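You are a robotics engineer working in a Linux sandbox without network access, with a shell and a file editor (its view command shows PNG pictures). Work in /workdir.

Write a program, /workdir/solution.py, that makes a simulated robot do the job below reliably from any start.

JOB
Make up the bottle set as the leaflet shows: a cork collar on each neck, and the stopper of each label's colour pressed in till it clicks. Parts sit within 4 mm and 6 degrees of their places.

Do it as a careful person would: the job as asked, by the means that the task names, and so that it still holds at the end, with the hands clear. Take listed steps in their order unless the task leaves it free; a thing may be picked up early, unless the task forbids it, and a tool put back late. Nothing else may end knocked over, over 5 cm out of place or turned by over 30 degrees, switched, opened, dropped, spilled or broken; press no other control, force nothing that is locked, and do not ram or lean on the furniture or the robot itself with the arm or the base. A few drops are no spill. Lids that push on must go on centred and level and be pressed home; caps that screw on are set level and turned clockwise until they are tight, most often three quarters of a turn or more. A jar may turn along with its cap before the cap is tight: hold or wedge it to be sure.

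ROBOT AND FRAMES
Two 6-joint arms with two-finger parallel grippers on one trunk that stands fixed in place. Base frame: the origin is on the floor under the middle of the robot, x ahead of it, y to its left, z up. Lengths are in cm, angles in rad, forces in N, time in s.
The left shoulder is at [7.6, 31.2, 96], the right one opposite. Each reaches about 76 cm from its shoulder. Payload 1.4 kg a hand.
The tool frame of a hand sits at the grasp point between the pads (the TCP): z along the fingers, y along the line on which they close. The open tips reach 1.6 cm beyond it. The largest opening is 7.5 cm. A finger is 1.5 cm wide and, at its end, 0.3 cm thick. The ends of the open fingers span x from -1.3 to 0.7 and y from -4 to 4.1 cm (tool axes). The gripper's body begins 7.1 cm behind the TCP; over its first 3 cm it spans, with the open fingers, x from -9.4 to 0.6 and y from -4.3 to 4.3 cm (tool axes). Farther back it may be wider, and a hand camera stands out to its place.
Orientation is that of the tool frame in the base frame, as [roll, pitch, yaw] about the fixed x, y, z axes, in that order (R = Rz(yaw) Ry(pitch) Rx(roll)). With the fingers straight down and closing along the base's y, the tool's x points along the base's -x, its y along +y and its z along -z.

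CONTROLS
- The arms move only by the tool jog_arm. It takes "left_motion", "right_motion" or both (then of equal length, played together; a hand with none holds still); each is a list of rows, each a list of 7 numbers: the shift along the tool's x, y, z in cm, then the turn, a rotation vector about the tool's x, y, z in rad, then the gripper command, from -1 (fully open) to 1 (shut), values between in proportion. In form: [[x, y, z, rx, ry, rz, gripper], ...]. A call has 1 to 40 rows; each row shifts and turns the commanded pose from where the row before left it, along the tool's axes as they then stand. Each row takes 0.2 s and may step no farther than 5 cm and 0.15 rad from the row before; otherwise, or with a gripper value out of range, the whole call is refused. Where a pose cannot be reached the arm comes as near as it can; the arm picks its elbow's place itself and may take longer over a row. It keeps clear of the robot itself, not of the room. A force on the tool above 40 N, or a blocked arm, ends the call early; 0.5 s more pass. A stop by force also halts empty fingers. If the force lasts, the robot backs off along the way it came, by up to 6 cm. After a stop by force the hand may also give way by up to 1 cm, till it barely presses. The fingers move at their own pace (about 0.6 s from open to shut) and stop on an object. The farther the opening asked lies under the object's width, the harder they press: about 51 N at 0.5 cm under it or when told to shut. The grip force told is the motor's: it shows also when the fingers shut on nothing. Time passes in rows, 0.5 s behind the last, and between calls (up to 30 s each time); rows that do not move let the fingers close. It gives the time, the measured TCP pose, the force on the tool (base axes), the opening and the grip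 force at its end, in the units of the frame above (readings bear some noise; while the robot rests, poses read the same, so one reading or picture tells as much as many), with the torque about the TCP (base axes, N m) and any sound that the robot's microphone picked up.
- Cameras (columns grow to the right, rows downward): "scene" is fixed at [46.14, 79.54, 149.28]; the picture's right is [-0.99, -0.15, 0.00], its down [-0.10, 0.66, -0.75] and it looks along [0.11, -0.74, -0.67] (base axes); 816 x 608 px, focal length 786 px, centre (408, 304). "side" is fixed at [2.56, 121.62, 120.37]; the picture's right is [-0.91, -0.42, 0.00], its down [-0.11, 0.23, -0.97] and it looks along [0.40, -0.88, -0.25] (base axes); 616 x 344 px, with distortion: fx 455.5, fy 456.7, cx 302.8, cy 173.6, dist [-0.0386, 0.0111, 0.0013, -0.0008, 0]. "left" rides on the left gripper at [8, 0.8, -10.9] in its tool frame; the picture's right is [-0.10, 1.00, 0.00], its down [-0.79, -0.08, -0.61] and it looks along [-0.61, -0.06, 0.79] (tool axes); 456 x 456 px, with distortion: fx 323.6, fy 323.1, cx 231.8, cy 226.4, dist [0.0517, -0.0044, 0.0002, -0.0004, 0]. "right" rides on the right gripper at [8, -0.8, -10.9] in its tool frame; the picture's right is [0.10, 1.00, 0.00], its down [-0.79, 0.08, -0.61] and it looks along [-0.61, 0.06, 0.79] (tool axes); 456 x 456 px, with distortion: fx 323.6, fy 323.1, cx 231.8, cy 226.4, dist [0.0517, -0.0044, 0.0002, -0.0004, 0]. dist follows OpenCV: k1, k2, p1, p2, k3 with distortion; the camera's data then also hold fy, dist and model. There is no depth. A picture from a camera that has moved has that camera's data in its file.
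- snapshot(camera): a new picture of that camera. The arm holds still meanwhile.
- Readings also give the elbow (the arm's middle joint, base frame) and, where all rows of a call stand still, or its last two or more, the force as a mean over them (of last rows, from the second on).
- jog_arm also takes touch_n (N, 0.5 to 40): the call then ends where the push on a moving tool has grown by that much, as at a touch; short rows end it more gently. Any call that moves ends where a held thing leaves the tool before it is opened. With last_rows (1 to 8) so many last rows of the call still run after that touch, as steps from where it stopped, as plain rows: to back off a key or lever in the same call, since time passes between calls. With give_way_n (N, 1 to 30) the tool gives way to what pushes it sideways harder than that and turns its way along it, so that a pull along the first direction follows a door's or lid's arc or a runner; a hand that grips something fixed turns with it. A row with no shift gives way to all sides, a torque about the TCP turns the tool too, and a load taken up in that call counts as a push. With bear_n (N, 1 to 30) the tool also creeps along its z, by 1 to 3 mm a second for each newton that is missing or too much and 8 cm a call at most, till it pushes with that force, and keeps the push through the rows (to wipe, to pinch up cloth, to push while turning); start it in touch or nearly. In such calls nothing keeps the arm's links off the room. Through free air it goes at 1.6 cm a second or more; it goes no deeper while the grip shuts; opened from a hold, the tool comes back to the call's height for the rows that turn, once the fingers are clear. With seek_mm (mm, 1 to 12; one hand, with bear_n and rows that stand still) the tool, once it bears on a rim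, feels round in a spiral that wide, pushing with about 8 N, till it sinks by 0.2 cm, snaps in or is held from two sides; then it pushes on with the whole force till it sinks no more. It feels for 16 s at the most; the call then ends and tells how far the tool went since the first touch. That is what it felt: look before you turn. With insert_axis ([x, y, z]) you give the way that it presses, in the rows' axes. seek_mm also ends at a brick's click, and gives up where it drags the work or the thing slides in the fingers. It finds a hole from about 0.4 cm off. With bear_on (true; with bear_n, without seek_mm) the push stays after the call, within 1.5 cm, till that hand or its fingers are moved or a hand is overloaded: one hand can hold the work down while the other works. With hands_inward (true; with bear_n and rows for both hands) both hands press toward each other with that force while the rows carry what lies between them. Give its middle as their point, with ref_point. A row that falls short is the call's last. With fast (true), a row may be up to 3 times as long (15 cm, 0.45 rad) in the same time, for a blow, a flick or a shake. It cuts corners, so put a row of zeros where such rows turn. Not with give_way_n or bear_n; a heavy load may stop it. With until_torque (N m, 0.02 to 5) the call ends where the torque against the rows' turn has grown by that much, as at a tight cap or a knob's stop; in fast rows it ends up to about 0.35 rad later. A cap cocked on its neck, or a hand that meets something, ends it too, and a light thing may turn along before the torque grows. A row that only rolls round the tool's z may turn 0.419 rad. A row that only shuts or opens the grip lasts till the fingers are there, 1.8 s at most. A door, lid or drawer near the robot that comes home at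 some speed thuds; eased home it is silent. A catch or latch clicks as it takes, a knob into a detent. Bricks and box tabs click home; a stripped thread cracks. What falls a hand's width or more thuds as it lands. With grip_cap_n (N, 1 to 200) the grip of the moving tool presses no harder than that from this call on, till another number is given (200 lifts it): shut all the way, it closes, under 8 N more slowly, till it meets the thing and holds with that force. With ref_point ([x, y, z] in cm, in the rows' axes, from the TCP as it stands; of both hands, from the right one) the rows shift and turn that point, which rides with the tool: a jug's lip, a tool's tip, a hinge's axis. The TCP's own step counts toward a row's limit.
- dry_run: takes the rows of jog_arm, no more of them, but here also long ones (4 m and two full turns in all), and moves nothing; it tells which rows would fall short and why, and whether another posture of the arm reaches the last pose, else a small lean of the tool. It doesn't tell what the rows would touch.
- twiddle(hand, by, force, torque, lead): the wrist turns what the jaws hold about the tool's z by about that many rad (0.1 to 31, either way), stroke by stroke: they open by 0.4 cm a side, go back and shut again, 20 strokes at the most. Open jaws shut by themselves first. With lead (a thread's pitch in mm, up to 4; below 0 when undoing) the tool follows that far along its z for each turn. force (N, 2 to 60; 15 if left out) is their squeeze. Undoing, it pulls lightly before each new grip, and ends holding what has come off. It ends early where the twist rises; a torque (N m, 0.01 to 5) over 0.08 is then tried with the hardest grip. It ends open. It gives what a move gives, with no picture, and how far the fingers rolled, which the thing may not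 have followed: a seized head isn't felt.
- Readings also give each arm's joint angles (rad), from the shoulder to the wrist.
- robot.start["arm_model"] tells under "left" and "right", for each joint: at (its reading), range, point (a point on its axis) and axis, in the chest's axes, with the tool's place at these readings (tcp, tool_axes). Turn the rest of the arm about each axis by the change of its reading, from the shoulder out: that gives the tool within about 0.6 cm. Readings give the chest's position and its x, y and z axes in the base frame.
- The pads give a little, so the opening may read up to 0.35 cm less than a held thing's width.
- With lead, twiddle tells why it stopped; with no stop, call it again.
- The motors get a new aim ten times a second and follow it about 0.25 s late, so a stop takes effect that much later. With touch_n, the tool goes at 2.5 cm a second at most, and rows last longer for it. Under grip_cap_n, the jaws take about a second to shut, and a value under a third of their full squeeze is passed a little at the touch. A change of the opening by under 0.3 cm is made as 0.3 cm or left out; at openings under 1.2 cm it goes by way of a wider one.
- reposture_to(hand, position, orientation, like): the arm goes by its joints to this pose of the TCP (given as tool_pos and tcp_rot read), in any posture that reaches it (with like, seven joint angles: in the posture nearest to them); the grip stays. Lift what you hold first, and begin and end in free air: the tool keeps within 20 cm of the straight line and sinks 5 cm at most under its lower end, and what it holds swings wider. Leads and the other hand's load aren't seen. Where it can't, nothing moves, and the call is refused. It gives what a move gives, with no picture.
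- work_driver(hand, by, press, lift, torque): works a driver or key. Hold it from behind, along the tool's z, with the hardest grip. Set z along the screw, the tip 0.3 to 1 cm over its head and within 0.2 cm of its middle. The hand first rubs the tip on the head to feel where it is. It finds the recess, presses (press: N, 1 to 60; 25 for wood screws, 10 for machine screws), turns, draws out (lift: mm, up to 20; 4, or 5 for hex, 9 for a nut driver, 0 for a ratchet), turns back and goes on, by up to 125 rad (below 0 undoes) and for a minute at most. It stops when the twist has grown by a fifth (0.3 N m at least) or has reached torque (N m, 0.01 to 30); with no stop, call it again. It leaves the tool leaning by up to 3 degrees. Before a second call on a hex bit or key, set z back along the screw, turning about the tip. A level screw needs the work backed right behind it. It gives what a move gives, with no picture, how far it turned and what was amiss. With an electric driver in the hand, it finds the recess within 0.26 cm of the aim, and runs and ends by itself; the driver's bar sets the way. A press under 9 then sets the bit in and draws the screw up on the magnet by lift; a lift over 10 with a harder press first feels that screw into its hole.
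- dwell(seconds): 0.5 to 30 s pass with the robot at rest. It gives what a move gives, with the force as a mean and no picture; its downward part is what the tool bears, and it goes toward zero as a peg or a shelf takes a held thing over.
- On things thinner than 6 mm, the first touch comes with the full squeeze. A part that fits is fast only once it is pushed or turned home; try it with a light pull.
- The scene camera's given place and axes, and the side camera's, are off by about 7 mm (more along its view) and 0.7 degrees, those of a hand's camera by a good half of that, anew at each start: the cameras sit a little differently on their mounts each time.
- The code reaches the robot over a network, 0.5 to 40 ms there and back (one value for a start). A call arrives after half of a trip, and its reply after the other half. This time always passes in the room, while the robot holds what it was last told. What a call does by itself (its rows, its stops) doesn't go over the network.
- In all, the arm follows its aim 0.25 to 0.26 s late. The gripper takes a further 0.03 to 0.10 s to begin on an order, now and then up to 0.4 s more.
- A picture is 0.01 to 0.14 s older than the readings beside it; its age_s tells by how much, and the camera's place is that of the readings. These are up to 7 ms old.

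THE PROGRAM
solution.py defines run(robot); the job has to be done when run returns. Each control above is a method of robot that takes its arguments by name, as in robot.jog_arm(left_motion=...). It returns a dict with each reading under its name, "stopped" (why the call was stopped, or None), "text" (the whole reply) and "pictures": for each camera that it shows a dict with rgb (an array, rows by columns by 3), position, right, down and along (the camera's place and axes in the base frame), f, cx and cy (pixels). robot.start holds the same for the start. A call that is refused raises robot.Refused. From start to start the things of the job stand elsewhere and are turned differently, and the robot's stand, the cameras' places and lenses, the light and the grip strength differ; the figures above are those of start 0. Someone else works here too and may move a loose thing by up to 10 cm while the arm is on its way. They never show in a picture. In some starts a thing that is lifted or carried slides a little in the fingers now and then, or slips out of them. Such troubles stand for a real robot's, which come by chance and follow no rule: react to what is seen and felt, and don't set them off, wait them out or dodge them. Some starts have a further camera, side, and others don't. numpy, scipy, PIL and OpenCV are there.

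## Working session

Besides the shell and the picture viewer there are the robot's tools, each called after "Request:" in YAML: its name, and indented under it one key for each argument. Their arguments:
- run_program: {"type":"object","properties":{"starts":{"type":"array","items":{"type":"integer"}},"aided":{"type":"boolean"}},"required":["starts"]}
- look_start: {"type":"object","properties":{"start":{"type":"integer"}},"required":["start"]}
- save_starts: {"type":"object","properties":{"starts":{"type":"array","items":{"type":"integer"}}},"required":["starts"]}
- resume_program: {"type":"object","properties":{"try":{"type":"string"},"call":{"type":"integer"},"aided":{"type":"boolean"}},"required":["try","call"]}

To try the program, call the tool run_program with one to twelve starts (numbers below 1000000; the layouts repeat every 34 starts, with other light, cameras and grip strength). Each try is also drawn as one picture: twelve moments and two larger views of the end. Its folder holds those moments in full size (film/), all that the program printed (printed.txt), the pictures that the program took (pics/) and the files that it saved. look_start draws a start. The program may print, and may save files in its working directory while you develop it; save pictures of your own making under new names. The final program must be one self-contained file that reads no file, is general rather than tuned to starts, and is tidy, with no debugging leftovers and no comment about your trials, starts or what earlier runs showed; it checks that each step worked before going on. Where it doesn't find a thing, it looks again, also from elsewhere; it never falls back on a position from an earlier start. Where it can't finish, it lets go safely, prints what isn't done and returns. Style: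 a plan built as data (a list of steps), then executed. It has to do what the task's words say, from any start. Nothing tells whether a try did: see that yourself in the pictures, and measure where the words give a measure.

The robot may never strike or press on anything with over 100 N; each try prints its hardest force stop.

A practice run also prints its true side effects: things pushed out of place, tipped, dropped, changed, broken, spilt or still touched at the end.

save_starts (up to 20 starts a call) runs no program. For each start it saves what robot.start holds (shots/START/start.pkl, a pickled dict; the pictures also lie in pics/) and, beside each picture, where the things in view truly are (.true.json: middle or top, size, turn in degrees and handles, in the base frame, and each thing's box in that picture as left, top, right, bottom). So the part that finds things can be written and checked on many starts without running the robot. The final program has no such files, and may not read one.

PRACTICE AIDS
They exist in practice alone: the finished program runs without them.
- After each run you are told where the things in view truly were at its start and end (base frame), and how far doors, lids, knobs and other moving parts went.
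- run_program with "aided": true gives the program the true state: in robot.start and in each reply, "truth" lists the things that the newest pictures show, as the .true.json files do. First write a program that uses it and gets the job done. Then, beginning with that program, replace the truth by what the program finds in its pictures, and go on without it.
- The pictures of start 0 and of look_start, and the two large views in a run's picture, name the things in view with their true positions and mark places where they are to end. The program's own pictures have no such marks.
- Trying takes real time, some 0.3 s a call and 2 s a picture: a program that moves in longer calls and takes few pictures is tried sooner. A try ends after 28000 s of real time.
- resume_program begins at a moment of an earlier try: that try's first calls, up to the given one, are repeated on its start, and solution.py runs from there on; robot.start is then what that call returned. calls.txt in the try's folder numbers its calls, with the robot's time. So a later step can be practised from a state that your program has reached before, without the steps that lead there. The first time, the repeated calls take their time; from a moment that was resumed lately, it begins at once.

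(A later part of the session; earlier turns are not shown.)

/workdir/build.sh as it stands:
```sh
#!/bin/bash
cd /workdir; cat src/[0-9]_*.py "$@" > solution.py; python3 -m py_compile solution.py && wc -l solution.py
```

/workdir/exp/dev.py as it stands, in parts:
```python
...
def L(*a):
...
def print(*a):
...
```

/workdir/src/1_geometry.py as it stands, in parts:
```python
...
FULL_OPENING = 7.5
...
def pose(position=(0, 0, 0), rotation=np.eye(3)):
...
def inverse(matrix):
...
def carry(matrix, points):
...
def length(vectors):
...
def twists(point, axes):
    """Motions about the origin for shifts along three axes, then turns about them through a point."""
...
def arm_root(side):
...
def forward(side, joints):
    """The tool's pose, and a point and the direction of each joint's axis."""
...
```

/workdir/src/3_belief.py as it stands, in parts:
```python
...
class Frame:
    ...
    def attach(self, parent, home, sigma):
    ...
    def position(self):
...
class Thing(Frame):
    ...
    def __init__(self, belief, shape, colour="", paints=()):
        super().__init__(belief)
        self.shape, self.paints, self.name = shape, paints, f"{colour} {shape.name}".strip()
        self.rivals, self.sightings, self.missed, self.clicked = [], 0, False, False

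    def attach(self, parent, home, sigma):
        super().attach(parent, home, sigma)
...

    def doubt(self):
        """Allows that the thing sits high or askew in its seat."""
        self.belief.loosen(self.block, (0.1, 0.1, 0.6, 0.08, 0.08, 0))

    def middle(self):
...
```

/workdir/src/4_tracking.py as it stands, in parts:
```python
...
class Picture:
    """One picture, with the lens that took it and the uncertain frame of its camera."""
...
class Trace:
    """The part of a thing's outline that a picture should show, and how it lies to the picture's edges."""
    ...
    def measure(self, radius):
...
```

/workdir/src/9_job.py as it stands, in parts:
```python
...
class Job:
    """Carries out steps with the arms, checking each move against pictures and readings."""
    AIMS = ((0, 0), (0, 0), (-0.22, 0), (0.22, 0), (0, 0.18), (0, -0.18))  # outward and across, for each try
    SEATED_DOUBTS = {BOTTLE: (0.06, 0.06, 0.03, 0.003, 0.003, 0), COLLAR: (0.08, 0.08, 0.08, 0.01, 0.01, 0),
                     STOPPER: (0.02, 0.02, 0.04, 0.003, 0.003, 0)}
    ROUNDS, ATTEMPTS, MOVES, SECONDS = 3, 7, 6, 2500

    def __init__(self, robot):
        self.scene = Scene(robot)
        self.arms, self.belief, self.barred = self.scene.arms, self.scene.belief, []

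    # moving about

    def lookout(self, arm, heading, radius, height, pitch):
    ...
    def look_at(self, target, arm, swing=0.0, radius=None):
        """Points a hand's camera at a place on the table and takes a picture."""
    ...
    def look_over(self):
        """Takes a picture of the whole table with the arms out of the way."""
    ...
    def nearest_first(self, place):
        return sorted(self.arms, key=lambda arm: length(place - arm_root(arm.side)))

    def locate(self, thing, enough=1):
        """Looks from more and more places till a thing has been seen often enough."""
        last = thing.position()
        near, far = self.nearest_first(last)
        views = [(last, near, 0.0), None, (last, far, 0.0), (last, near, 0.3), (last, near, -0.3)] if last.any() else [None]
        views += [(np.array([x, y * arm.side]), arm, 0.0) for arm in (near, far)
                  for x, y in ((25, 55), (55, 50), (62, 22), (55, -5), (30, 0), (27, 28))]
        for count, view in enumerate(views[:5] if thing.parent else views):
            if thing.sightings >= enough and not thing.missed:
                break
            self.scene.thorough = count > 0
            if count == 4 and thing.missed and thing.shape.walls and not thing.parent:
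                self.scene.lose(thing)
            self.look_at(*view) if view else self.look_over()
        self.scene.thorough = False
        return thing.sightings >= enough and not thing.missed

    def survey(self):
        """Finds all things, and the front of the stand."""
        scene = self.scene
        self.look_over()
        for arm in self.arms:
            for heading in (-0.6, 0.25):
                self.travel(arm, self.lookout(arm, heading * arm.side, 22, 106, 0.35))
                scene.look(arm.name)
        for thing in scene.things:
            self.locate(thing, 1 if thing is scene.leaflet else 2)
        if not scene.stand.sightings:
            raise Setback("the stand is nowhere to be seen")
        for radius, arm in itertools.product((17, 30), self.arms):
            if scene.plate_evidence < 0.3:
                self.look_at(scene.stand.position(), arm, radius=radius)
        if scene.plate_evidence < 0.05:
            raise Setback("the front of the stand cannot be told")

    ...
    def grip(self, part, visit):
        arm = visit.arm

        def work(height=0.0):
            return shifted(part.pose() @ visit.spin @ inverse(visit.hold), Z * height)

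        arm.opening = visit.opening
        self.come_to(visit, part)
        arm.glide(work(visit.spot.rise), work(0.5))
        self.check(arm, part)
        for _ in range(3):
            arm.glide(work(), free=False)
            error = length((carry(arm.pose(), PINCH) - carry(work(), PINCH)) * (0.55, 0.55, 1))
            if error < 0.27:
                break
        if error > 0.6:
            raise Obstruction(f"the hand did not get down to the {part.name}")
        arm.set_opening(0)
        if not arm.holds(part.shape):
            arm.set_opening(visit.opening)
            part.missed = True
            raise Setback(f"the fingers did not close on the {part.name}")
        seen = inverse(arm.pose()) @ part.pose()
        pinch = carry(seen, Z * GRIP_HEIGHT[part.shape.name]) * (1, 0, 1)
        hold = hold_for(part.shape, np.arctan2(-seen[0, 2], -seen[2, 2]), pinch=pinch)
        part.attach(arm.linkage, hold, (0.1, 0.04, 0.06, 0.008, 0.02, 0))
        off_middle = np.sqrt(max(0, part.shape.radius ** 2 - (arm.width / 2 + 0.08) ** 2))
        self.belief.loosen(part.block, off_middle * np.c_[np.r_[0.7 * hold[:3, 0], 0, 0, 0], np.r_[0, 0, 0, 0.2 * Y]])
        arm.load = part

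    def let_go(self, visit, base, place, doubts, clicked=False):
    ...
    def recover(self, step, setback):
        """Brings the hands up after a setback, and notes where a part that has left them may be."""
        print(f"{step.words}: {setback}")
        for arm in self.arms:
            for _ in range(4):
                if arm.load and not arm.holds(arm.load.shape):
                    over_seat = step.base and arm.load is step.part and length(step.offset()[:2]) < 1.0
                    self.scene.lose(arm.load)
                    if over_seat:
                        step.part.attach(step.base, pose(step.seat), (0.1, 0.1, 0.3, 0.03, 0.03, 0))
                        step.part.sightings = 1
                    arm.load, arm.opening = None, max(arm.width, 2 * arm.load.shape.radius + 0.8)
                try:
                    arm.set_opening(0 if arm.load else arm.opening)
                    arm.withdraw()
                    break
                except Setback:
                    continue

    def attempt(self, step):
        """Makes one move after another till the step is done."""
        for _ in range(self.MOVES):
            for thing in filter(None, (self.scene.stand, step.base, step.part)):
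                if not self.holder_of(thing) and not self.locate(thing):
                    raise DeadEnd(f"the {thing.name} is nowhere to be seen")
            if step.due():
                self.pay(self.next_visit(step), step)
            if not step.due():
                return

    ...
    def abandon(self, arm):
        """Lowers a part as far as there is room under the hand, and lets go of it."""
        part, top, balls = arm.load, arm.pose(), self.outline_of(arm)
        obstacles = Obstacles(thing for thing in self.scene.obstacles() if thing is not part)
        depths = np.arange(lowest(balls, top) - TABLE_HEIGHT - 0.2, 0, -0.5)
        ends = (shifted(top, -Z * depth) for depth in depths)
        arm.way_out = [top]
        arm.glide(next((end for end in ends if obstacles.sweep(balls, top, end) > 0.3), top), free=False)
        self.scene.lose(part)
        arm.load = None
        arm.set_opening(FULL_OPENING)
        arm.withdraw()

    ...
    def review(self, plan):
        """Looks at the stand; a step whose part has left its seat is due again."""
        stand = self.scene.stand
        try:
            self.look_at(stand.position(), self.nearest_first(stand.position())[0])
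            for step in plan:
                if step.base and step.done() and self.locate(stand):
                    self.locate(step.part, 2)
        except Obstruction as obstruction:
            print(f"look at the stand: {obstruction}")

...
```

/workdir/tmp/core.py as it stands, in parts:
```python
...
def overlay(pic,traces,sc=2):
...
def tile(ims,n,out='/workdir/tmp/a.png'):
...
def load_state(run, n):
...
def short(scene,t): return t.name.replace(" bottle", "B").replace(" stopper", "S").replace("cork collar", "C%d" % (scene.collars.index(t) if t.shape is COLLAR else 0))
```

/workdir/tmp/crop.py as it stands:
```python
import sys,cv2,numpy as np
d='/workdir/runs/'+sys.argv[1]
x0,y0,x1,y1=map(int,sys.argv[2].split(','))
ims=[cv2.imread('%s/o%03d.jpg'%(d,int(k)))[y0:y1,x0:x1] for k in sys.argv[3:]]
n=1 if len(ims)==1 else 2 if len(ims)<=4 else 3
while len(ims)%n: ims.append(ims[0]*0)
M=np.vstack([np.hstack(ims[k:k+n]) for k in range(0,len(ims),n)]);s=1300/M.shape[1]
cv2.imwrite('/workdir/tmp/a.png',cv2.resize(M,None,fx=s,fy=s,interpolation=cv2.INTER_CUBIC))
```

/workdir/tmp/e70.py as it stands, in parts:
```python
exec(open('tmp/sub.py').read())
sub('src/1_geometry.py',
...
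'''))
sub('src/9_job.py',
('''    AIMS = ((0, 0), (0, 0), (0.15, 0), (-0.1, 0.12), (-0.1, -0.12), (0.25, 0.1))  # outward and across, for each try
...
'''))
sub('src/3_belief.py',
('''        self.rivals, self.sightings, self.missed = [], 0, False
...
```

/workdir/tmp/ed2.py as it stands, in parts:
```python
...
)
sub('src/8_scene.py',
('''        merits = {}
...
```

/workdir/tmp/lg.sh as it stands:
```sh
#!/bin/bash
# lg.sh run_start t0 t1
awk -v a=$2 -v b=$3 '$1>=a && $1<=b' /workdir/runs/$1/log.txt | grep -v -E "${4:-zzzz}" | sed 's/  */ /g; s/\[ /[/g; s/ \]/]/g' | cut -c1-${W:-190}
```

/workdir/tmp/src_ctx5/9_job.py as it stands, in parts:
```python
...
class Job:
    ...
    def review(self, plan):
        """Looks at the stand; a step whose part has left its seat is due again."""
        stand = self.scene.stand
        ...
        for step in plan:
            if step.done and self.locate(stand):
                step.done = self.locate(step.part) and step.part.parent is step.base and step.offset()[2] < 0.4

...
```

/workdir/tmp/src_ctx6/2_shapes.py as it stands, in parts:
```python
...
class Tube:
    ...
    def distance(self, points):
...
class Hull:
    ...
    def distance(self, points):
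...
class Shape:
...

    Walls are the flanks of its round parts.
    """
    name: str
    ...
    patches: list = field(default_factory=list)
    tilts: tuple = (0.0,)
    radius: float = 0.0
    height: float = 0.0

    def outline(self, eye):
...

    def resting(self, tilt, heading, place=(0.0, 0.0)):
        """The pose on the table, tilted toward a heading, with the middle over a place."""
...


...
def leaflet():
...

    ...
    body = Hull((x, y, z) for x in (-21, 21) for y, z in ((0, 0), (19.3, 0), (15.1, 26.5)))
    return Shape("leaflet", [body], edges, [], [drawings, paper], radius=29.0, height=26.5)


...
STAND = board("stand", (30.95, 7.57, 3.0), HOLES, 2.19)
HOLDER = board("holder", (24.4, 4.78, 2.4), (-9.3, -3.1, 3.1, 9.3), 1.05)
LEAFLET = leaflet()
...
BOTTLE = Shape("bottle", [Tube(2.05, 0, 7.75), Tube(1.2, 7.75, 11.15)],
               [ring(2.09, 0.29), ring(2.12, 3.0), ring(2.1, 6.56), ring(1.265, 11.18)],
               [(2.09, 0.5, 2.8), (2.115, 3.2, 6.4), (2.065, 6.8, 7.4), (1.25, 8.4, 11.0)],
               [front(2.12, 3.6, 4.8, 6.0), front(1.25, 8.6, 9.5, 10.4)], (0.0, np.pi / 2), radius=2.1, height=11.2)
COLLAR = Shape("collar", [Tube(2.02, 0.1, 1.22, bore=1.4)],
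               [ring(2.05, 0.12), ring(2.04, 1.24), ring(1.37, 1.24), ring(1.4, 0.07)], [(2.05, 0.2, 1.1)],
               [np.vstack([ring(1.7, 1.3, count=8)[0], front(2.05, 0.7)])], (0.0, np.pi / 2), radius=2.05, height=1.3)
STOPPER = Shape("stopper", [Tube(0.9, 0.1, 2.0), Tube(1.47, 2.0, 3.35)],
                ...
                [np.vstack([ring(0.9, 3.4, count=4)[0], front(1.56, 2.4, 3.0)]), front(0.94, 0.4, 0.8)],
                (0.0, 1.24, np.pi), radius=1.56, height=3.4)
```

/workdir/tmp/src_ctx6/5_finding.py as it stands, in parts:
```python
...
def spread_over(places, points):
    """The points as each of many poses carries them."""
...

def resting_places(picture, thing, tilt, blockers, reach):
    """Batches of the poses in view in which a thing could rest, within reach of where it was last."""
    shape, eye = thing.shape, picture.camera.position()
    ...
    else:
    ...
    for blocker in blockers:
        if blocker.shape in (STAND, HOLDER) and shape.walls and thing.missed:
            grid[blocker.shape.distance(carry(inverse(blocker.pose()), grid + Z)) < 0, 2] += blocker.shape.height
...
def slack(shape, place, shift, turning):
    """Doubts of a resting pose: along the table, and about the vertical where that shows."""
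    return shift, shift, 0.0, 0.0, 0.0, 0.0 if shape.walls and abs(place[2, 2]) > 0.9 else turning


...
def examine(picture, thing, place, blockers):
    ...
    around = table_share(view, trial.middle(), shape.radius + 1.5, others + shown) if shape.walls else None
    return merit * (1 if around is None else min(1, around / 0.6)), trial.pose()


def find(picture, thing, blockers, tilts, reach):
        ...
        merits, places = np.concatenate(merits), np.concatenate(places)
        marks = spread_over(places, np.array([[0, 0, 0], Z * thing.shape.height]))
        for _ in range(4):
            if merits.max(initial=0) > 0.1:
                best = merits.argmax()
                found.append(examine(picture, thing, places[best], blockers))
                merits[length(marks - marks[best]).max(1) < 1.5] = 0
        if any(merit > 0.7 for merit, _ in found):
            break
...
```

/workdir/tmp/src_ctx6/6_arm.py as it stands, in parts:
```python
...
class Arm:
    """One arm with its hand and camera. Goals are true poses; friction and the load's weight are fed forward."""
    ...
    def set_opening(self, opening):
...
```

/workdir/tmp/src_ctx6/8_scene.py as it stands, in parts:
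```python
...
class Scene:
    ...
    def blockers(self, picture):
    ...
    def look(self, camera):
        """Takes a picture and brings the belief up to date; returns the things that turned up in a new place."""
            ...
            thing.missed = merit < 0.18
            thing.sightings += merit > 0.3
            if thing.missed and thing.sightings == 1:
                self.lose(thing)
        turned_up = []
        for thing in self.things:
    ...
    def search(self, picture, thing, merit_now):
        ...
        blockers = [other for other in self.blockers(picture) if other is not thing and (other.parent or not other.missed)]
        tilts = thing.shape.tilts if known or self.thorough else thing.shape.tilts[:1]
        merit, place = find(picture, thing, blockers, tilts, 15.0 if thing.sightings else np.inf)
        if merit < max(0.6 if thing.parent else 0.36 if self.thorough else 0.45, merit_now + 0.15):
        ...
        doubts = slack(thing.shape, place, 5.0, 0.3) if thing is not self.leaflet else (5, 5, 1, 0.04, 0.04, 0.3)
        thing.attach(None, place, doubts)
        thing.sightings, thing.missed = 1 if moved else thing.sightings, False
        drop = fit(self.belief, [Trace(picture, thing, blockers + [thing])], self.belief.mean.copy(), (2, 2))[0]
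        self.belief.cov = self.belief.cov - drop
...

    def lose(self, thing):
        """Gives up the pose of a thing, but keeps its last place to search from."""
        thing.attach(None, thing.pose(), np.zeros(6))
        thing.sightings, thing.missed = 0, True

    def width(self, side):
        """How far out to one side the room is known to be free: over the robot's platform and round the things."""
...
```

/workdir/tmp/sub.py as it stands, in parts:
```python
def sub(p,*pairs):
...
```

```bash
cd /workdir; cat > tmp/e71.py <<'E'
exec(open('tmp/sub.py').read())
sub('src/2_shapes.py',
('''    Walls are the flanks of its round parts.
''','''    Walls are the flanks of its round parts; slants are tilts that it keeps only where something props it.
'''),
('''    tilts: tuple = (0.0,)
''','''    tilts: tuple = (0.0,)
    slants: tuple = ()
'''),
('''    def resting(self, tilt''','''    def needs_prop(self, place, tolerance=0.02):
        return min(abs(np.arccos(np.clip(place[2, 2], -1, 1)) - tilt) for tilt in self.tilts) > tolerance

    def resting(self, tilt'''),
('(0.0, np.pi / 2), radius=2.1, height=11.2)','(0.0, np.pi / 2), (0.3, 0.6, 0.85, 1.1, 1.35, 1.8, 2.05), radius=2.1, height=11.2)'),
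('(0.0, np.pi / 2), radius=2.05, height=1.3)','(0.0, np.pi / 2), (0.35, 0.75, 1.15), radius=2.05, height=1.3)'),
('(0.0, 1.24, np.pi), radius=1.56, height=3.4)','(0.0, 1.24, np.pi), (0.4, 0.8, 1.7, 2.2, 2.7), radius=1.56, height=3.4)'),
('edges, [], [drawings, paper], radius=29.0, height=26.5)','edges, [], [drawings, paper], radius=29.0, height=26.5)'))
sub('src/5_finding.py',
('''        if blocker.shape in (STAND, HOLDER) and shape.walls and thing.missed:''','''        if blocker.shape in (STAND, HOLDER) and shape.walls and thing.missed and tilt in shape.tilts:'''),
('''    """Doubts of a resting pose: along the table, and about the vertical where that shows."""
    return shift, shift, 0.0, 0.0, 0.0, 0.0 if shape.walls and abs(place[2, 2]) > 0.9 else turning
''','''    """Doubts of a resting pose: along the table, about the vertical where that shows, and in tilt if it is propped."""
    rise, tilt = (0.3, 0.15) if shape.needs_prop(place) else (0.0, 0.0)
    turning *= not shape.walls or abs(place[2, 2]) < 0.999
    return twists(place[:3, 2] * shape.height / 2, np.eye(3)) * (shift, shift, rise, tilt, tilt, turning)
'''),
('''    return merit * (1 if around is None else min(1, around / 0.6)), trial.pose()
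''','''    if shape.needs_prop(trial.pose()):
        skin = carry(trial.pose(), shape.outline(X * 50)[0])
        gap = min(other.shape.distance(carry(inverse(other.pose()), skin)).min() for other in others)
        merit *= 0.9 if abs(gap) < 1.0 else 0.4
    return merit * (1 if around is None else min(1, around / 0.6)), trial.pose()
'''),
('''resting_places(picture, thing, tilt, blockers, reach):
            rated''','''resting_places(picture, thing, tilt, blockers, reach if tilt in thing.shape.tilts else 15.0):
            rated'''))
sub('src/8_scene.py',
('''        tilts = thing.shape.tilts if known or self.thorough else thing.shape.tilts[:1]
''','''        tilts = thing.shape.tilts + thing.shape.slants * bool(known) if known or self.thorough else thing.shape.tilts[:1]
'''))
E
python3 tmp/e71.py; cd tmp; cat > t17.py <<'E'
from core import *
run=sys.argv[1];nm=sys.argv[2];ims=[]
for n in map(int,sys.argv[3:]):
    S,name,d=load_state(run,n)
    th=next(t for t in S.things if short(S,t)==nm)
    t0=time.time()
    _ex=globals().setdefault('_ex0',examine);res=[]
    def examine(*a):
        r=_ex(*a);res.append((round(r[0],2),carry(r[1],Z*th.shape.height/2).round(1).tolist(),round(np.degrees(np.arccos(r[1][2,2])))));return r
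    new=S.look(name)
    print(n,name,th.sightings,th.middle(),'tilt %.0f'%np.degrees(np.arccos(th.pose()[2,2])),'%.1fs'%(time.time()-t0),sorted(res)[::-1][:3])
    pic=Picture(d,S.cameras[name]);tr=Trace(pic,th,S.blockers(pic)+[th])
    if len(tr.points)>3: tr.measure(2);ims.append(overlay(pic,[tr],1))
tile(ims,3)
E
export OMP_NUM_THREADS=1 OPENBLAS_NUM_THREADS=1; python3 t17.py 022_start27 brownB 34 35 36 37 38 40 41 44 45
```

```text
34 left 1 [51.436  7.59  78.363] tilt 61 5.8s []
35 scene 1 [51.885  6.886 79.117] tilt 61 10.3s []
36 right 1 [51.003  7.402 78.83 ] tilt 64 6.4s []
37 left 0 [42.282 11.157 90.789] tilt 1 5.1s []
38 left 0 [42.282 11.157 90.789] tilt 1 4.9s []
40 left 1 [51.399  7.717 78.663] tilt 60 4.0s []
41 left 1 [51.347  7.623 78.605] tilt 61 6.7s []
44 right 0 [42.282 11.157 90.789] tilt 1 3.4s []
45 right 1 [51.225  7.39  78.776] tilt 62 5.6s []
```

```bash
cd /workdir; cat > tmp/e72.py <<'E'
exec(open('tmp/sub.py').read())
sub('src/3_belief.py',
('''        self.rivals, self.sightings, self.missed, self.clicked = [], 0, False, False
''','''        self.rivals, self.sightings, self.missed, self.clicked = [], 0, False, False
        self.found_from, self.last_sure, self.mirages = np.zeros(3), np.eye(4), []
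'''),
('''    def doubt(self):
        """Allows that the thing sits''','''    def lose(self):
        """Gives up the pose, but keeps the last place to search from; a find that nothing bore out was a mirage."""
        if self.sightings == 1:
            self.mirages.append(self.pose())
        else:
            self.last_sure = self.pose()
        self.attach(None, self.last_sure, np.zeros(6))
        self.sightings, self.missed = 0, True

    def is_at(self, place, tolerance):
        ends = np.array([[0, 0, 0], Z * self.shape.height])
        return length(carry(place, ends) - carry(self.pose(), ends)).max() < tolerance

    def doubt(self):
        """Allows that the thing sits'''))
sub('src/3_belief.py',('''    def is_at(self, place, tolerance):
        ends = np.array([[0, 0, 0], Z * self.shape.height])
        return length(carry(place, ends) - carry(self.pose(), ends)).max() < tolerance

''',''))
sub('src/2_shapes.py',
('''    def needs_prop(self''','''    def apart(self, places, place):
        """How far the ends of the axis lie in some poses from where they lie in one."""
        ends = np.array([[0, 0, 0, 1], [0, 0, self.height, 1]]).T
        return np.linalg.norm((places - place) @ ends, axis=-2).max(-1)

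    def needs_prop(self'''))
sub('src/5_finding.py',
('''        marks = spread_over(places, np.array([[0, 0, 0], Z * thing.shape.height]))
''',''),
('''                found.append(examine(picture, thing, places[best], blockers))
                merits[length(marks - marks[best]).max(1) < 1.5] = 0
''','''                merit, place = examine(picture, thing, places[best], blockers)
                found.append((merit - sum(0.1 for mirage in thing.mirages if thing.shape.apart(mirage, place) < 3), place))
                merits[thing.shape.apart(places, places[best]) < 1.5] = 0
'''))
sub('src/8_scene.py',
('''            thing.sightings += merit > 0.3
            if thing.missed and thing.sightings == 1:
                self.lose(thing)
''','''            thing.sightings += merit > 0.3 and length(picture.camera.position() - thing.found_from) > 3
            if thing.missed and thing.sightings == 1:
                thing.lose()
'''),
('''        thing.attach(None, place, doubts)
        thing.sightings, thing.missed = 1 if moved else thing.sightings, False
''','''        if moved:
            thing.last_sure = thing.pose() if thing.sightings > 1 else thing.last_sure
            thing.sightings, thing.found_from = 1, picture.camera.position()
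        thing.attach(None, place, doubts)
        thing.missed = False
'''),
('''    def lose(self, thing):
        """Gives up the pose of a thing, but keeps its last place to search from."""
        thing.attach(None, thing.pose(), np.zeros(6))
        thing.sightings, thing.missed = 0, True

''',''))
sub('src/9_job.py',
('''    def locate(self, thing, enough=1):
        """Looks from more and more places till a thing has been seen often enough."""
        last = thing.position()
        near, far = self.nearest_first(last)
        views = [(last, near, 0.0), None, (last, far, 0.0), (last, near, 0.3), (last, near, -0.3)] if last.any() else [None]
        views += [(np.array([x, y * arm.side]), arm, 0.0) for arm in (near, far)
                  for x, y in ((25, 55), (55, 50), (62, 22), (55, -5), (30, 0), (27, 28))]
        for count, view in enumerate(views[:5] if thing.parent else views):
            if thing.sightings >= enough and not thing.missed:
                break
            self.scene.thorough = count > 0
            if count == 4 and thing.missed and thing.shape.walls and not thing.parent:
                self.scene.lose(thing)
            self.look_at(*view) if view else self.look_over()
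        self.scene.thorough = False
        return thing.sightings >= enough and not thing.missed
''','''    def views_of(self, thing):
        """Targets, arms and swings for looking round a thing's last place, then all over the table if it is gone."""
        last, from_afar = thing.position()[:2], (np.zeros(2), None, 0.0)
        near, far = self.nearest_first(last)
        views = [(last, near, 0.0), from_afar, (last, far, 0.0), (last, near, 0.3), (last, near, -0.3)]
        sweep = [(np.array([x, y * arm.side]), arm, 0.0) for arm in (near, far) for x, y in self.SWEEP]
        return (views if last.any() else [from_afar]) + ([] if thing.sightings else sweep)

    def locate(self, thing):
        """Looks from more and more places till a thing has been seen from two; tells whether its place is known."""
        taken = []
        while (thing.missed or thing.sightings < (1 if thing.shape is LEAFLET else 2)) and len(taken) < 20:
            if len(taken) == 4 and thing.missed and thing.shape.walls and not thing.parent:
                thing.lose()
            fresh = [view for view in self.views_of(thing)
                     if not any(view[1:] == old[1:] and length(view[0] - old[0]) < 6 for old in taken)]
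            if not fresh:
                break
            self.scene.thorough = bool(taken)
            taken.append(fresh[0])
            self.look_at(*fresh[0]) if fresh[0][1] else self.look_over()
        self.scene.thorough = False
        return thing.sightings > 0 and not thing.missed
'''),
('''key=lambda arm: length(place - arm_root(arm.side)))''','''key=lambda arm: length(place[:2] - arm_root(arm.side)[:2]))'''),
('''            self.locate(thing, 1 if thing is scene.leaflet else 2)''','''            self.locate(thing)'''),
('self.locate(step.part, 2)','self.locate(step.part)'),
('self.scene.lose(arm.load)','arm.load.lose()'),
('self.scene.lose(part)','part.lose()'),
('''    ROUNDS, ATTEMPTS''','''    SWEEP = ((25, 55), (55, 50), (62, 22), (55, -5), (30, 0), (27, 28))  # for the left arm; the right one mirrors it
    ROUNDS, ATTEMPTS'''),
('''        arm.load = part
''','''        arm.load, part.sightings = part, max(part.sightings, 2)
'''))
E
python3 tmp/e72.py; cat > exp/drop.py <<'E'

# ---- practice drops: lets some parts go during the lift
_drop = dict(rng=None, done=set(), height=None)
_withdraw, _rows = Arm.withdraw, Arm.rows
def _rows2(self, commands):
    rows, aim = _rows(self, commands)
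    if _drop["height"] and self.load:
        for row, joints in zip(rows[self.name + "_motion"], commands):
            if forward(self.side, joints)[0][2, 3] > _drop["height"]:
                row[6] = 1 - 2 * (2 * self.load.shape.radius + 0.2) / FULL_OPENING
    return rows, aim
def _withdraw2(self):
    if _drop["rng"] is None:
        _drop["rng"] = np.random.default_rng(int(np.asarray(self.robot.start["pictures"]["left"]["rgb"]).sum()) + DROP_SEED)
    rng, part = _drop["rng"], self.load
    if part and part not in _drop["done"] and self.way_out:
        _drop["done"].add(part)
        if rng.random() < (0.5 if part.shape is BOTTLE else 0.25):
            _drop["height"] = self.pose()[2, 3] + rng.uniform(2, 8)
            L("INJECT drop", part.name, part.position())
            try: _withdraw(self)
            finally: _drop["height"] = None
            self.set_opening(0)
    _withdraw(self)
DROP_SEED = 0
Arm.withdraw, Arm.rows = _withdraw2, _rows2
E
./build.sh exp/dev.py exp/drop.py; cat tmp/sum.py; grep -n "lose" src/*.py
```

```text
2117 solution.py
import sys,glob,re
for d in sorted(glob.glob('/workdir/runs/%s_start*'%sys.argv[1]), key=lambda s:int(s.split('start')[-1])):
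    try: L=open(d+'/log.txt').read().splitlines()
    except Exception: continue
    n=lambda k:sum(k in l for l in L)
    print(d.split('/')[-1], 'visits',n('VISIT'),'sinks',n(' sink '),'doubt',n('DOUBT'),'looks',n(' look '),'end',L[-1][:6] if 'END' not in ''.join(L[-4:]) else [l for l in L if 'END' in l][0][:6])
    for l in L:
        if 'PRINT' in l: print('    ',l.replace('PRINT','')[:130])
src/3_belief.py:70:    def lose(self):
src/8_scene.py:52:                thing.lose()
src/9_job.py:161:                thing.lose()
src/9_job.py:250:            raise Setback(f"the fingers did not close on the {part.name}")
src/9_job.py:337:                    arm.load.lose()
src/9_job.py:387:        part.lose()
```

Request:
run_program:
  starts: [35,36,38,39,42,43,44,45]
  aided: true

```text
start 35: the program ran to its end; ended at 630 s after 462 calls; force stops 0; side effects: none; picture: runs/023_start35/film.png
truly, at the start (base frame, cm): bottle stand middle [33.8, 9.8, 75.5], turned 18.0 degrees; green trial bottle middle [33.9, 25.6, 79.6], turned 107.0 degrees; cork neck collar middle [21.9, -7.6, 74.6], turned -136.0 degrees; brown trial bottle middle [38.6, -13.6, 79.6], turned 17.0 degrees; cork neck collar middle [50.9, -12.5, 74.6], turned 45.0 degrees; blue trial bottle middle [46.7, 23.5, 79.6], turned 109.0 degrees; cork neck collar middle [37.1, -43.6, 74.6], turned 96.0 degrees; clear trial bottle middle [27.2, 42.6, 79.6], turned 18.0 degrees; cork neck collar middle [46.1, -34.2, 74.6], turned 34.0 degrees; red trial stopper middle [55.2, -33.1, 75.7], turned 61.0 degrees; black trial stopper middle [28.7, -47.9, 75.7], turned 172.0 degrees; white trial stopper middle [32.7, -34.9, 75.7], turned 121.0 degrees; yellow trial stopper middle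 [54.2, -5.6, 75.7], turned -49.0 degrees; stopper holder middle [35.0, -23.5, 75.2], turned -90.0 degrees
truly, at the end (base frame, cm): bottle stand middle [33.8, 9.9, 75.5], turned 18.0 degrees; green trial bottle middle [23.0, 6.2, 80.4], turned 133.0 degrees; cork neck collar middle [44.7, 13.3, 83.2], turned -98.0 degrees; brown trial bottle middle [30.2, 8.6, 80.4], turned 36.0 degrees; cork neck collar middle [37.4, 11.1, 83.2], turned 73.0 degrees; blue trial bottle middle [37.4, 11.0, 80.4], turned 104.0 degrees; cork neck collar middle [22.9, 6.3, 83.2], turned 143.0 degrees; clear trial bottle middle [44.6, 13.4, 80.4], turned -74.0 degrees; cork neck collar middle [30.2, 8.6, 83.2], turned 93.0 degrees; red trial stopper middle [23.0, 6.2, 85.8], turned 129.0 degrees; black trial stopper middle [30.2, 8.6, 85.8], turned -79.0 degrees; white trial stopper middle [37.4, 11.0, 85.8], turned -150.0 degrees; yellow trial stopper middle [44.6, 13.4, 85.8], turned -22.0 degrees; stopper holder middle [35.0, -23.5, 75.2], turned -90.0 degrees
192 the green bottle slipped from the left hand
346 the cork collar slipped from the right hand
407 the cork collar slipped from the right hand
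end t=630 looks=94 cpu=88

start 36: the program ran to its end; ended at 969 s after 649 calls; force stops 0; side effects: none; picture: runs/023_start36/film.png
truly, at the start (base frame, cm): bottle stand middle [49.9, 7.0, 75.5], turned 107.0 degrees; green trial bottle middle [55.3, 35.1, 79.6], turned -31.0 degrees; cork neck collar middle [31.5, -36.8, 74.6], turned -36.0 degrees; brown trial bottle middle [43.1, 35.2, 79.6], turned 114.0 degrees; cork neck collar middle [33.1, -20.6, 74.6], turned 89.0 degrees; blue trial bottle middle [35.1, 29.4, 79.6], turned 136.0 degrees; cork neck collar middle [63.7, -27.8, 74.6], turned -11.0 degrees; clear trial bottle middle [27.2, 22.5, 79.6], turned -35.0 degrees; cork neck collar middle [55.7, -20.3, 74.6], turned 68.0 degrees; red trial stopper middle [40.1, -29.7, 75.7], turned -68.0 degrees; black trial stopper middle [27.6, 5.5, 75.7], turned -162.0 degrees; white trial stopper middle [33.1, 5.4, 75.7], turned -164.0 degrees; yellow trial stopper middle [34.2, -2.7, 75.7], turned 74.0 degrees; stopper holder middle [40.0, -13.5, 75.2], turned -90.0 degrees
truly, at the end (base frame, cm): bottle stand middle [49.9, 7.0, 75.5], turned 107.0 degrees; green trial bottle middle [53.3, -3.9, 80.4], turned -83.0 degrees; cork neck collar middle [53.4, -3.9, 83.2], turned 50.0 degrees; brown trial bottle middle [51.0, 3.3, 80.4], turned 58.0 degrees; cork neck collar middle [48.9, 10.6, 83.2], turned 136.0 degrees; blue trial bottle middle [48.8, 10.7, 80.4], turned 102.0 degrees; cork neck collar middle [50.9, 3.2, 83.2], turned 28.0 degrees; clear trial bottle middle [46.6, 17.9, 80.4], turned 40.0 degrees; cork neck collar middle [46.6, 18.0, 83.2], turned 54.0 degrees; red trial stopper middle [53.3, -3.9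, 85.8], turned 46.0 degrees; black trial stopper middle [51.0, 3.3, 85.8], turned -55.0 degrees; white trial stopper middle [48.8, 10.7, 85.8], turned -146.0 degrees; yellow trial stopper middle [46.6, 17.9, 85.8], turned 144.0 degrees; stopper holder middle [40.0, -13.5, 75.2], turned -90.0 degrees
61 the green bottle slipped from the left hand
157 the blue bottle slipped from the left hand
231 the clear bottle slipped from the left hand
510 the red stopper slipped from the right hand
544 the hand did not get down to the red stopper
699 the yellow stopper is not to be seen
735 the yellow stopper is not to be seen
764 the yellow stopper is not to be seen
793 the yellow stopper is not to be seen
822 the yellow stopper is not to be seen
850 the yellow stopper is not to be seen
879 the yellow stopper is not to be seen
900 the yellow stopper is not to be seen
end t=969 looks=123 cpu=166

start 38: the program ran to its end; ended at 991 s after 584 calls; force stops 0; side effects: none; picture: runs/023_start38/film.png
truly, at the start (base frame, cm): bottle stand middle [40.1, -6.3, 75.5], turned 3.0 degrees; green trial bottle middle [41.3, 42.5, 79.6], turned 167.0 degrees; cork neck collar middle [27.1, -31.3, 74.6], turned -57.0 degrees; brown trial bottle middle [25.4, 21.5, 79.6], turned 28.0 degrees; cork neck collar middle [31.9, -15.7, 74.6], turned 123.0 degrees; blue trial bottle middle [47.0, 2.7, 79.6], turned -21.0 degrees; cork neck collar middle [39.8, -16.4, 74.6], turned 151.0 degrees; clear trial bottle middle [43.3, 30.4, 79.6], turned 153.0 degrees; cork neck collar middle [40.0, -33.3, 74.6], turned 116.0 degrees; red trial stopper middle [37.4, 6.7, 75.7], turned 99.0 degrees; black trial stopper middle [51.4, -40.5, 75.7], turned 41.0 degrees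; white trial stopper middle [28.1, -44.7, 75.7], turned 22.0 degrees; yellow trial stopper middle [64.7, -27.8, 75.7], turned 177.0 degrees; stopper holder middle [40.0, -23.5, 75.2], turned -90.0 degrees; leaflet middle [68.8, 6.4, 87.3], turned -92.0 degrees
truly, at the end (base frame, cm): bottle stand middle [40.1, -6.3, 75.5], turned 3.0 degrees; green trial bottle middle [28.6, -6.9, 80.4], turned 58.0 degrees; cork neck collar middle [36.4, -6.5, 83.2], turned 46.0 degrees; brown trial bottle middle [36.3, -6.5, 80.4], turned 119.0 degrees; cork neck collar middle [51.4, -5.5, 83.2], turned 58.0 degrees; blue trial bottle middle [43.8, -6.2, 80.4], turned -24.0 degrees; cork neck collar middle [43.8, -6.2, 83.2], turned 97.0 degrees; clear trial bottle middle [51.4, -5.6, 80.4], turned -177.0 degrees; cork neck collar middle [28.6, -7.0, 83.2], turned 171.0 degrees; red trial stopper middle [28.6, -6.9, 85.8], turned 81.0 degrees; black trial stopper middle [36.3, -6.5, 85.8], turned -22.0 degrees; white trial stopper middle [43.8, -6.2, 85.8], turned 115.0 degrees; yellow trial stopper middle [51.4, -5.6, 85.8], turned -160.0 degrees; stopper holder middle [40.0, -23.5, 75.2], turned -90.0 degrees
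82 the clear bottle slipped from the left hand
111 the clear bottle slipped from the left hand
solution.py:803: RuntimeWarning: Mean of empty slice.
  merits[some] = colours[some] * (0.15 + (picture.edge_scores(pixels, along) * inside).mean(1))
  ret = um.true_divide(
362 the brown bottle slipped from the right hand
450 the green bottle slipped from the left hand
766 the black stopper slipped from the right hand
885 the hand did not get down to the black stopper
end t=991 looks=118 cpu=360

start 39: the program ran to its end; ended at 707 s after 481 calls; force stops 0; side effects: none; picture: runs/023_start39/film.png
truly, at the start (base frame, cm): bottle stand middle [46.1, 19.5, 75.5], turned -102.0 degrees; green trial bottle middle [34.5, 33.2, 79.6], turned 156.0 degrees; cork neck collar middle [47.9, -37.6, 74.6], turned -168.0 degrees; brown trial bottle middle [31.8, 24.9, 79.6], turned -85.0 degrees; cork neck collar middle [63.9, -25.0, 74.6], turned 92.0 degrees; blue trial bottle middle [52.3, 44.0, 79.6], turned -170.0 degrees; cork neck collar middle [61.6, -6.3, 74.6], turned 95.0 degrees; clear trial bottle middle [41.3, 47.9, 79.6], turned 170.0 degrees; cork neck collar middle [59.2, -15.4, 74.6], turned -11.0 degrees; red trial stopper middle [42.5, -21.4, 75.7], turned -55.0 degrees; black trial stopper middle [34.4, 6.4, 75.7], turned -119.0 degrees; white trial stopper middle [33.5, -14.7, 75.7], turned 96.0 degrees; yellow trial stopper middle [57.0, 0.4, 75.7], turned -150.0 degrees; stopper holder middle [45.0, -8.5, 75.2], turned -90.0 degrees
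truly, at the end (base frame, cm): bottle stand middle [46.2, 19.5, 75.5], turned -102.0 degrees; green trial bottle middle [48.6, 30.6, 80.4], turned 163.0 degrees; cork neck collar middle [43.8, 8.3, 83.2], turned -110.0 degrees; brown trial bottle middle [46.8, 23.2, 80.4], turned -79.0 degrees; cork neck collar middle [45.3, 15.8, 83.2], turned 130.0 degrees; blue trial bottle middle [45.3, 15.8, 80.4], turned 156.0 degrees; cork neck collar middle [48.5, 30.6, 83.2], turned -167.0 degrees; clear trial bottle middle [43.7, 8.3, 80.4], turned 110.0 degrees; cork neck collar middle [46.9, 23.3, 83.2], turned -4.0 degrees; red trial stopper middle [48.6, 30.6, 85.8], turned 3.0 degrees; black trial stopper middle [46.8, 23.2, 85.8], turned -71.0 degrees; white trial stopper middle [45.3, 15.8, 85.8], turned 134.0 degrees; yellow trial stopper middle [43.7, 8.3, 85.8], turned -131.0 degrees
91 the green bottle slipped from the left hand
250 the cork collar slipped from the right hand
409 the cork collar is not to be seen
end t=708 looks=98 cpu=128

start 42: the program ran to its end; ended at 812 s after 564 calls; force stops 0; side effects: none; picture: runs/023_start42/film.png
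truly, at the start (base frame, cm): bottle stand middle [45.4, 12.0, 75.5], turned -82.0 degrees; green trial bottle middle [55.7, 22.6, 79.6], turned -88.0 degrees; cork neck collar middle [62.3, -28.7, 74.6], turned -145.0 degrees; brown trial bottle middle [32.7, 24.7, 79.6], turned 3.0 degrees; cork neck collar middle [37.9, -28.1, 74.6], turned 95.0 degrees; blue trial bottle middle [44.5, 32.7, 79.6], turned 34.0 degrees; cork neck collar middle [32.0, 8.8, 74.6], turned 96.0 degrees; clear trial bottle middle [32.5, 34.3, 79.6], turned -30.0 degrees; cork neck collar middle [64.1, -15.9, 74.6], turned -1.0 degrees; red trial stopper middle [37.3, -20.7, 75.7], turned -46.0 degrees; black trial stopper middle [31.8, -2.7, 75.7], turned -48.0 degrees; white trial stopper middle [27.3, -30.2, 75.7], turned -76.0 degrees; yellow trial stopper middle [44.9, -26.7, 75.7], turned 6.0 degrees; stopper holder middle [40.0, -13.5, 75.2], turned -90.0 degrees; leaflet middle [70.7, 14.2, 87.3], turned -93.0 degrees
truly, at the end (base frame, cm): bottle stand middle [45.4, 11.9, 75.5], turned -82.0 degrees; green trial bottle middle [43.8, 23.2, 80.4], turned -67.0 degrees; cork neck collar middle [47.0, 0.5, 83.2], turned -105.0 degrees; brown trial bottle middle [44.8, 15.7, 80.4], turned 29.0 degrees; cork neck collar middle [46.1, 8.0, 83.2], turned 130.0 degrees; blue trial bottle middle [46.0, 8.1, 80.4], turned -20.0 degrees; cork neck collar middle [43.9, 23.3, 83.2], turned 153.0 degrees; clear trial bottle middle [46.9, 0.6, 80.4], turned -165.0 degrees; cork neck collar middle [44.9, 15.7, 83.2], turned 28.0 degrees; red trial stopper middle [43.8, 23.2, 85.8], turned 2.0 degrees; black trial stopper middle [44.8, 15.7, 85.8], turned -20.0 degrees; white trial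 stopper middle [46.0, 8.1, 85.8], turned -98.0 degrees; yellow trial stopper middle [46.9, 0.6, 85.8], turned 33.0 degrees; stopper holder middle [40.0, -13.5, 75.2], turned -90.0 degrees
57 the clear bottle slipped from the left hand
107 the clear bottle is not to be seen
190 the blue bottle slipped from the left hand
413 the cork collar slipped from the right hand
496 the cork collar slipped from the left hand
526 the cork collar is not to be seen
702 the black stopper slipped from the left hand
end t=812 looks=110 cpu=143

start 43: the program ran to its end; ended at 757 s after 535 calls; force stops 0; side effects: none; picture: runs/023_start43/film.png
truly, at the start (base frame, cm): bottle stand middle [56.3, 13.9, 75.5], turned 88.0 degrees; green trial bottle middle [60.4, 53.2, 79.6], turned -37.0 degrees; cork neck collar middle [37.3, -20.1, 74.6], turned -103.0 degrees; brown trial bottle middle [43.4, 37.2, 79.6], turned -50.0 degrees; cork neck collar middle [42.8, -5.5, 74.6], turned 170.0 degrees; blue trial bottle middle [45.9, 24.2, 79.6], turned 157.0 degrees; cork neck collar middle [60.6, -5.8, 74.6], turned 7.0 degrees; clear trial bottle middle [70.0, 28.5, 79.6], turned 158.0 degrees; cork neck collar middle [50.1, -28.4, 74.6], turned 107.0 degrees; red trial stopper middle [58.0, -28.6, 75.7], turned 146.0 degrees; black trial stopper middle [66.8, -1.6, 75.7], turned -104.0 degrees; white trial stopper middle [42.9, 5.2, 75.7], turned -164.0 degrees; yellow trial stopper middle [42.8, 12.2, 75.7], turned 90.0 degrees; stopper holder middle [50.0, -13.5, 75.2], turned -90.0 degrees
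truly, at the end (base frame, cm): bottle stand middle [56.3, 13.9, 75.5], turned 88.0 degrees; green trial bottle middle [55.9, 2.6, 80.4], turned -72.0 degrees; cork neck collar middle [56.3, 10.1, 83.2], turned -44.0 degrees; brown trial bottle middle [56.2, 10.1, 80.4], turned -107.0 degrees; cork neck collar middle [56.6, 25.2, 83.2], turned -152.0 degrees; blue trial bottle middle [56.4, 17.7, 80.4], turned 163.0 degrees; cork neck collar middle [56.5, 17.7, 83.2], turned -5.0 degrees; clear trial bottle middle [56.7, 25.3, 80.4], turned 148.0 degrees; cork neck collar middle [56.0, 2.6, 83.2], turned 144.0 degrees; red trial stopper middle [55.9, 2.6, 85.8], turned -176.0 degrees; black trial stopper middle [56.2, 10.1, 85.8], turned -96.0 degrees; white trial stopper middle [56.4, 17.7, 85.8], turned -146.0 degrees; yellow trial stopper middle [56.7, 25.3, 85.8], turned 108.0 degrees
72 the black stopper slipped from the right hand
103 the green bottle slipped from the left hand
197 the blue bottle slipped from the left hand
273 the clear bottle slipped from the left hand
688 the yellow stopper slipped from the left hand
end t=756 looks=107 cpu=131

start 44: the program ran to its end; ended at 637 s after 452 calls; force stops 0; side effects: none; picture: runs/023_start44/film.png
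truly, at the start (base frame, cm): bottle stand middle [52.2, 10.6, 75.5], turned 108.0 degrees; green trial bottle middle [56.0, 39.9, 79.6], turned -159.0 degrees; cork neck collar middle [31.6, -24.1, 74.6], turned -67.0 degrees; brown trial bottle middle [39.4, 23.7, 79.6], turned 92.0 degrees; cork neck collar middle [34.5, -37.0, 74.6], turned 14.0 degrees; blue trial bottle middle [29.8, 21.2, 79.6], turned 38.0 degrees; cork neck collar middle [33.5, 5.9, 74.6], turned 47.0 degrees; clear trial bottle middle [30.0, 34.7, 79.6], turned 65.0 degrees; cork neck collar middle [46.1, -24.8, 74.6], turned -42.0 degrees; red trial stopper middle [66.0, -12.0, 75.7], turned 166.0 degrees; black trial stopper middle [42.5, -43.2, 75.7], turned -168.0 degrees; white trial stopper middle [54.3, -25.7, 75.7], turned 116.0 degrees; yellow trial stopper middle [40.3, 15.4, 75.7], turned -76.0 degrees; stopper holder middle [45.0, -13.5, 75.2], turned -90.0 degrees; leaflet middle [73.5, 22.4, 87.3], turned -89.0 degrees
truly, at the end (base frame, cm): bottle stand middle [52.2, 10.6, 75.5], turned 108.0 degrees; green trial bottle middle [55.8, -0.3, 80.4], turned 158.0 degrees; cork neck collar middle [51.0, 14.1, 83.2], turned -29.0 degrees; brown trial bottle middle [53.4, 7.0, 80.4], turned 60.0 degrees; cork neck collar middle [55.9, -0.2, 83.2], turned 109.0 degrees; blue trial bottle middle [51.1, 14.2, 80.4], turned 36.0 degrees; cork neck collar middle [48.7, 21.4, 83.2], turned 75.0 degrees; clear trial bottle middle [48.6, 21.5, 80.4], turned 33.0 degrees; cork neck collar middle [53.4, 7.1, 83.2], turned -14.0 degrees; red trial stopper middle [55.8, -0.3, 85.8], turned 174.0 degrees; black trial stopper middle [53.4, 7.0, 85.8], turned -110.0 degrees; white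 trial stopper middle [51.1, 14.2, 85.8], turned 154.0 degrees; yellow trial stopper middle [48.6, 21.5, 85.8], turned -68.0 degrees
92 the brown bottle slipped from the left hand
156 the blue bottle slipped from the left hand
266 the cork collar is not where it was
332 the cork collar slipped from the right hand
end t=637 looks=95 cpu=92

start 45: the program ran to its end; ended at 611 s after 464 calls; force stops 0; side effects: none; picture: runs/023_start45/film.png
truly, at the start (base frame, cm): bottle stand middle [43.7, 20.4, 75.5], turned -88.0 degrees; green trial bottle middle [32.2, 35.5, 79.6], turned -21.0 degrees; cork neck collar middle [32.1, 4.8, 74.6], turned -8.0 degrees; brown trial bottle middle [55.3, 34.4, 79.6], turned -48.0 degrees; cork neck collar middle [40.0, -10.9, 74.6], turned -157.0 degrees; blue trial bottle middle [38.3, 53.3, 79.6], turned -25.0 degrees; cork neck collar middle [28.8, -14.4, 74.6], turned -3.0 degrees; clear trial bottle middle [32.1, 20.9, 79.6], turned 133.0 degrees; cork neck collar middle [57.6, 13.6, 74.6], turned 34.0 degrees; red trial stopper middle [51.9, 5.8, 75.7], turned 178.0 degrees; black trial stopper middle [54.9, 20.6, 75.7], turned 150.0 degrees; white trial stopper middle [27.5, 28.2, 75.7], turned 171.0 degrees; yellow trial stopper middle [53.4, -13.7, 75.7], turned 103.0 degrees; stopper holder middle [40.0, -3.5, 75.2], turned -90.0 degrees
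truly, at the end (base frame, cm): bottle stand middle [43.7, 20.4, 75.5], turned -88.0 degrees; green trial bottle middle [43.3, 31.8, 80.4], turned -31.0 degrees; cork neck collar middle [43.6, 24.2, 83.2], turned 25.0 degrees; brown trial bottle middle [43.5, 24.3, 80.4], turned -55.0 degrees; cork neck collar middle [43.8, 16.6, 83.2], turned -116.0 degrees; blue trial bottle middle [43.8, 16.7, 80.4], turned -51.0 degrees; cork neck collar middle [44.1, 9.1, 83.2], turned 28.0 degrees; clear trial bottle middle [44.1, 9.0, 80.4], turned 110.0 degrees; cork neck collar middle [43.3, 31.8, 83.2], turned 87.0 degrees; red trial stopper middle [43.3, 31.8, 85.8], turned 170.0 degrees; black trial stopper middle [43.5, 24.3, 85.8], turned -168.0 degrees; white trial stopper middle [43.8, 16.7, 85.8], turned -148.0 degrees; yellow trial stopper middle [44.1, 9.0, 85.8], turned 124.0 degrees
56 the clear bottle slipped from the left hand
129 the blue bottle slipped from the left hand
191 the brown bottle slipped from the left hand
389 the cork collar slipped from the left hand
end t=611 looks=96 cpu=93
```

```bash
cd /workdir; W=170 tmp/lg.sh 023_start36 685 770 "lean_to|glide|set_open"; python3 tmp/crop.py 023_start36 130,0,780,620 $(awk '$1>=690 && $1<=736 && $2=="look"{print $3}' runs/023_start36/log.txt | tail -6)
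```

```text
 689.9 DOUBT clear bottle
 689.9 look 91 left greenB:0.76 brownB:0.78 blueB:0.58 redS:0.62 blackS:0.61 whiteS:0.57 C0:0.71 C2:0.59 C3:0.70 
 689.9 VISIT press the yellow stopper into the clear bottle left take pitch 15 cost 0.0 drop 0.0 open 5.3 ahead -0.0 lean 0 at [34.07 -2.59 74.] q [0.83 0.77 1.58 0.6 1.5
 694.0 look 92 left stand:0.89 holder:0.72 greenB:0.69 brownB:0.76 redS:0.77 yellowS:0.57 C0:0.78 C3:0.54 
 699.1 DOUBT 1 [0.83 0.77 1.57 0.62 1.55 -0.01]
 699.1 look 93 left holder:0.78 yellowS:0.00! 
 699.1 PRINT press the yellow stopper into the clear bottle: the yellow stopper is not to be seen
 715.4 look 94 right stand:0.93 holder:0.95 blueB:0.84 clearB:0.68 whiteS:0.62 yellowS:0.03 C1:0.68 C2:0.71 NEW yellowS[41.41 -1.37 75.62]tilt70
 720.8 look 95 right stand:0.96 holder:0.87 brownB:0.73 blueB:0.81 blackS:0.70 whiteS:0.72 yellowS:0.62 C0:0.70 C2:0.72 
 727.6 VISIT press the yellow stopper into the clear bottle left take pitch -20 cost 0.8 drop 0.0 open 5.3 ahead 0.0 lean -0 at [43.01 -1.07 75.05] q [0.92 0.8 1.79 0.15 
 732.2 look 96 left greenB:0.73 brownB:0.84 blueB:0.76 redS:0.65 blackS:0.64 whiteS:0.67 C0:0.57 C2:0.64 C3:0.54 
 735.0 DOUBT brown bottle
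 735.0 DOUBT cork collar
 735.0 look 97 left brownB:0.63 blueB:0.70 yellowS:0.20! 
 735.0 PRINT press the yellow stopper into the clear bottle: the yellow stopper is not to be seen
 749.9 look 98 right stand:0.96 holder:0.86 brownB:0.74 blueB:0.82 blackS:0.74 whiteS:0.73 yellowS:0.72 C0:0.74 C2:0.73 
 756.8 VISIT press the yellow stopper into the clear bottle left take pitch -20 cost 0.8 drop 0.0 open 5.3 ahead 0.0 lean -0 at [43.01 -1.1 75.05] q [0.92 0.8 1.8 0.13 2.
 761.4 look 99 left greenB:0.75 brownB:0.82 blueB:0.78 redS:0.65 blackS:0.64 whiteS:0.68 C0:0.54 C2:0.60 C3:0.56 
 764.2 look 100 left holder:0.76 blueB:0.69 yellowS:0.20! 
 764.2 PRINT press the yellow stopper into the clear bottle: the yellow stopper is not to be seen
```

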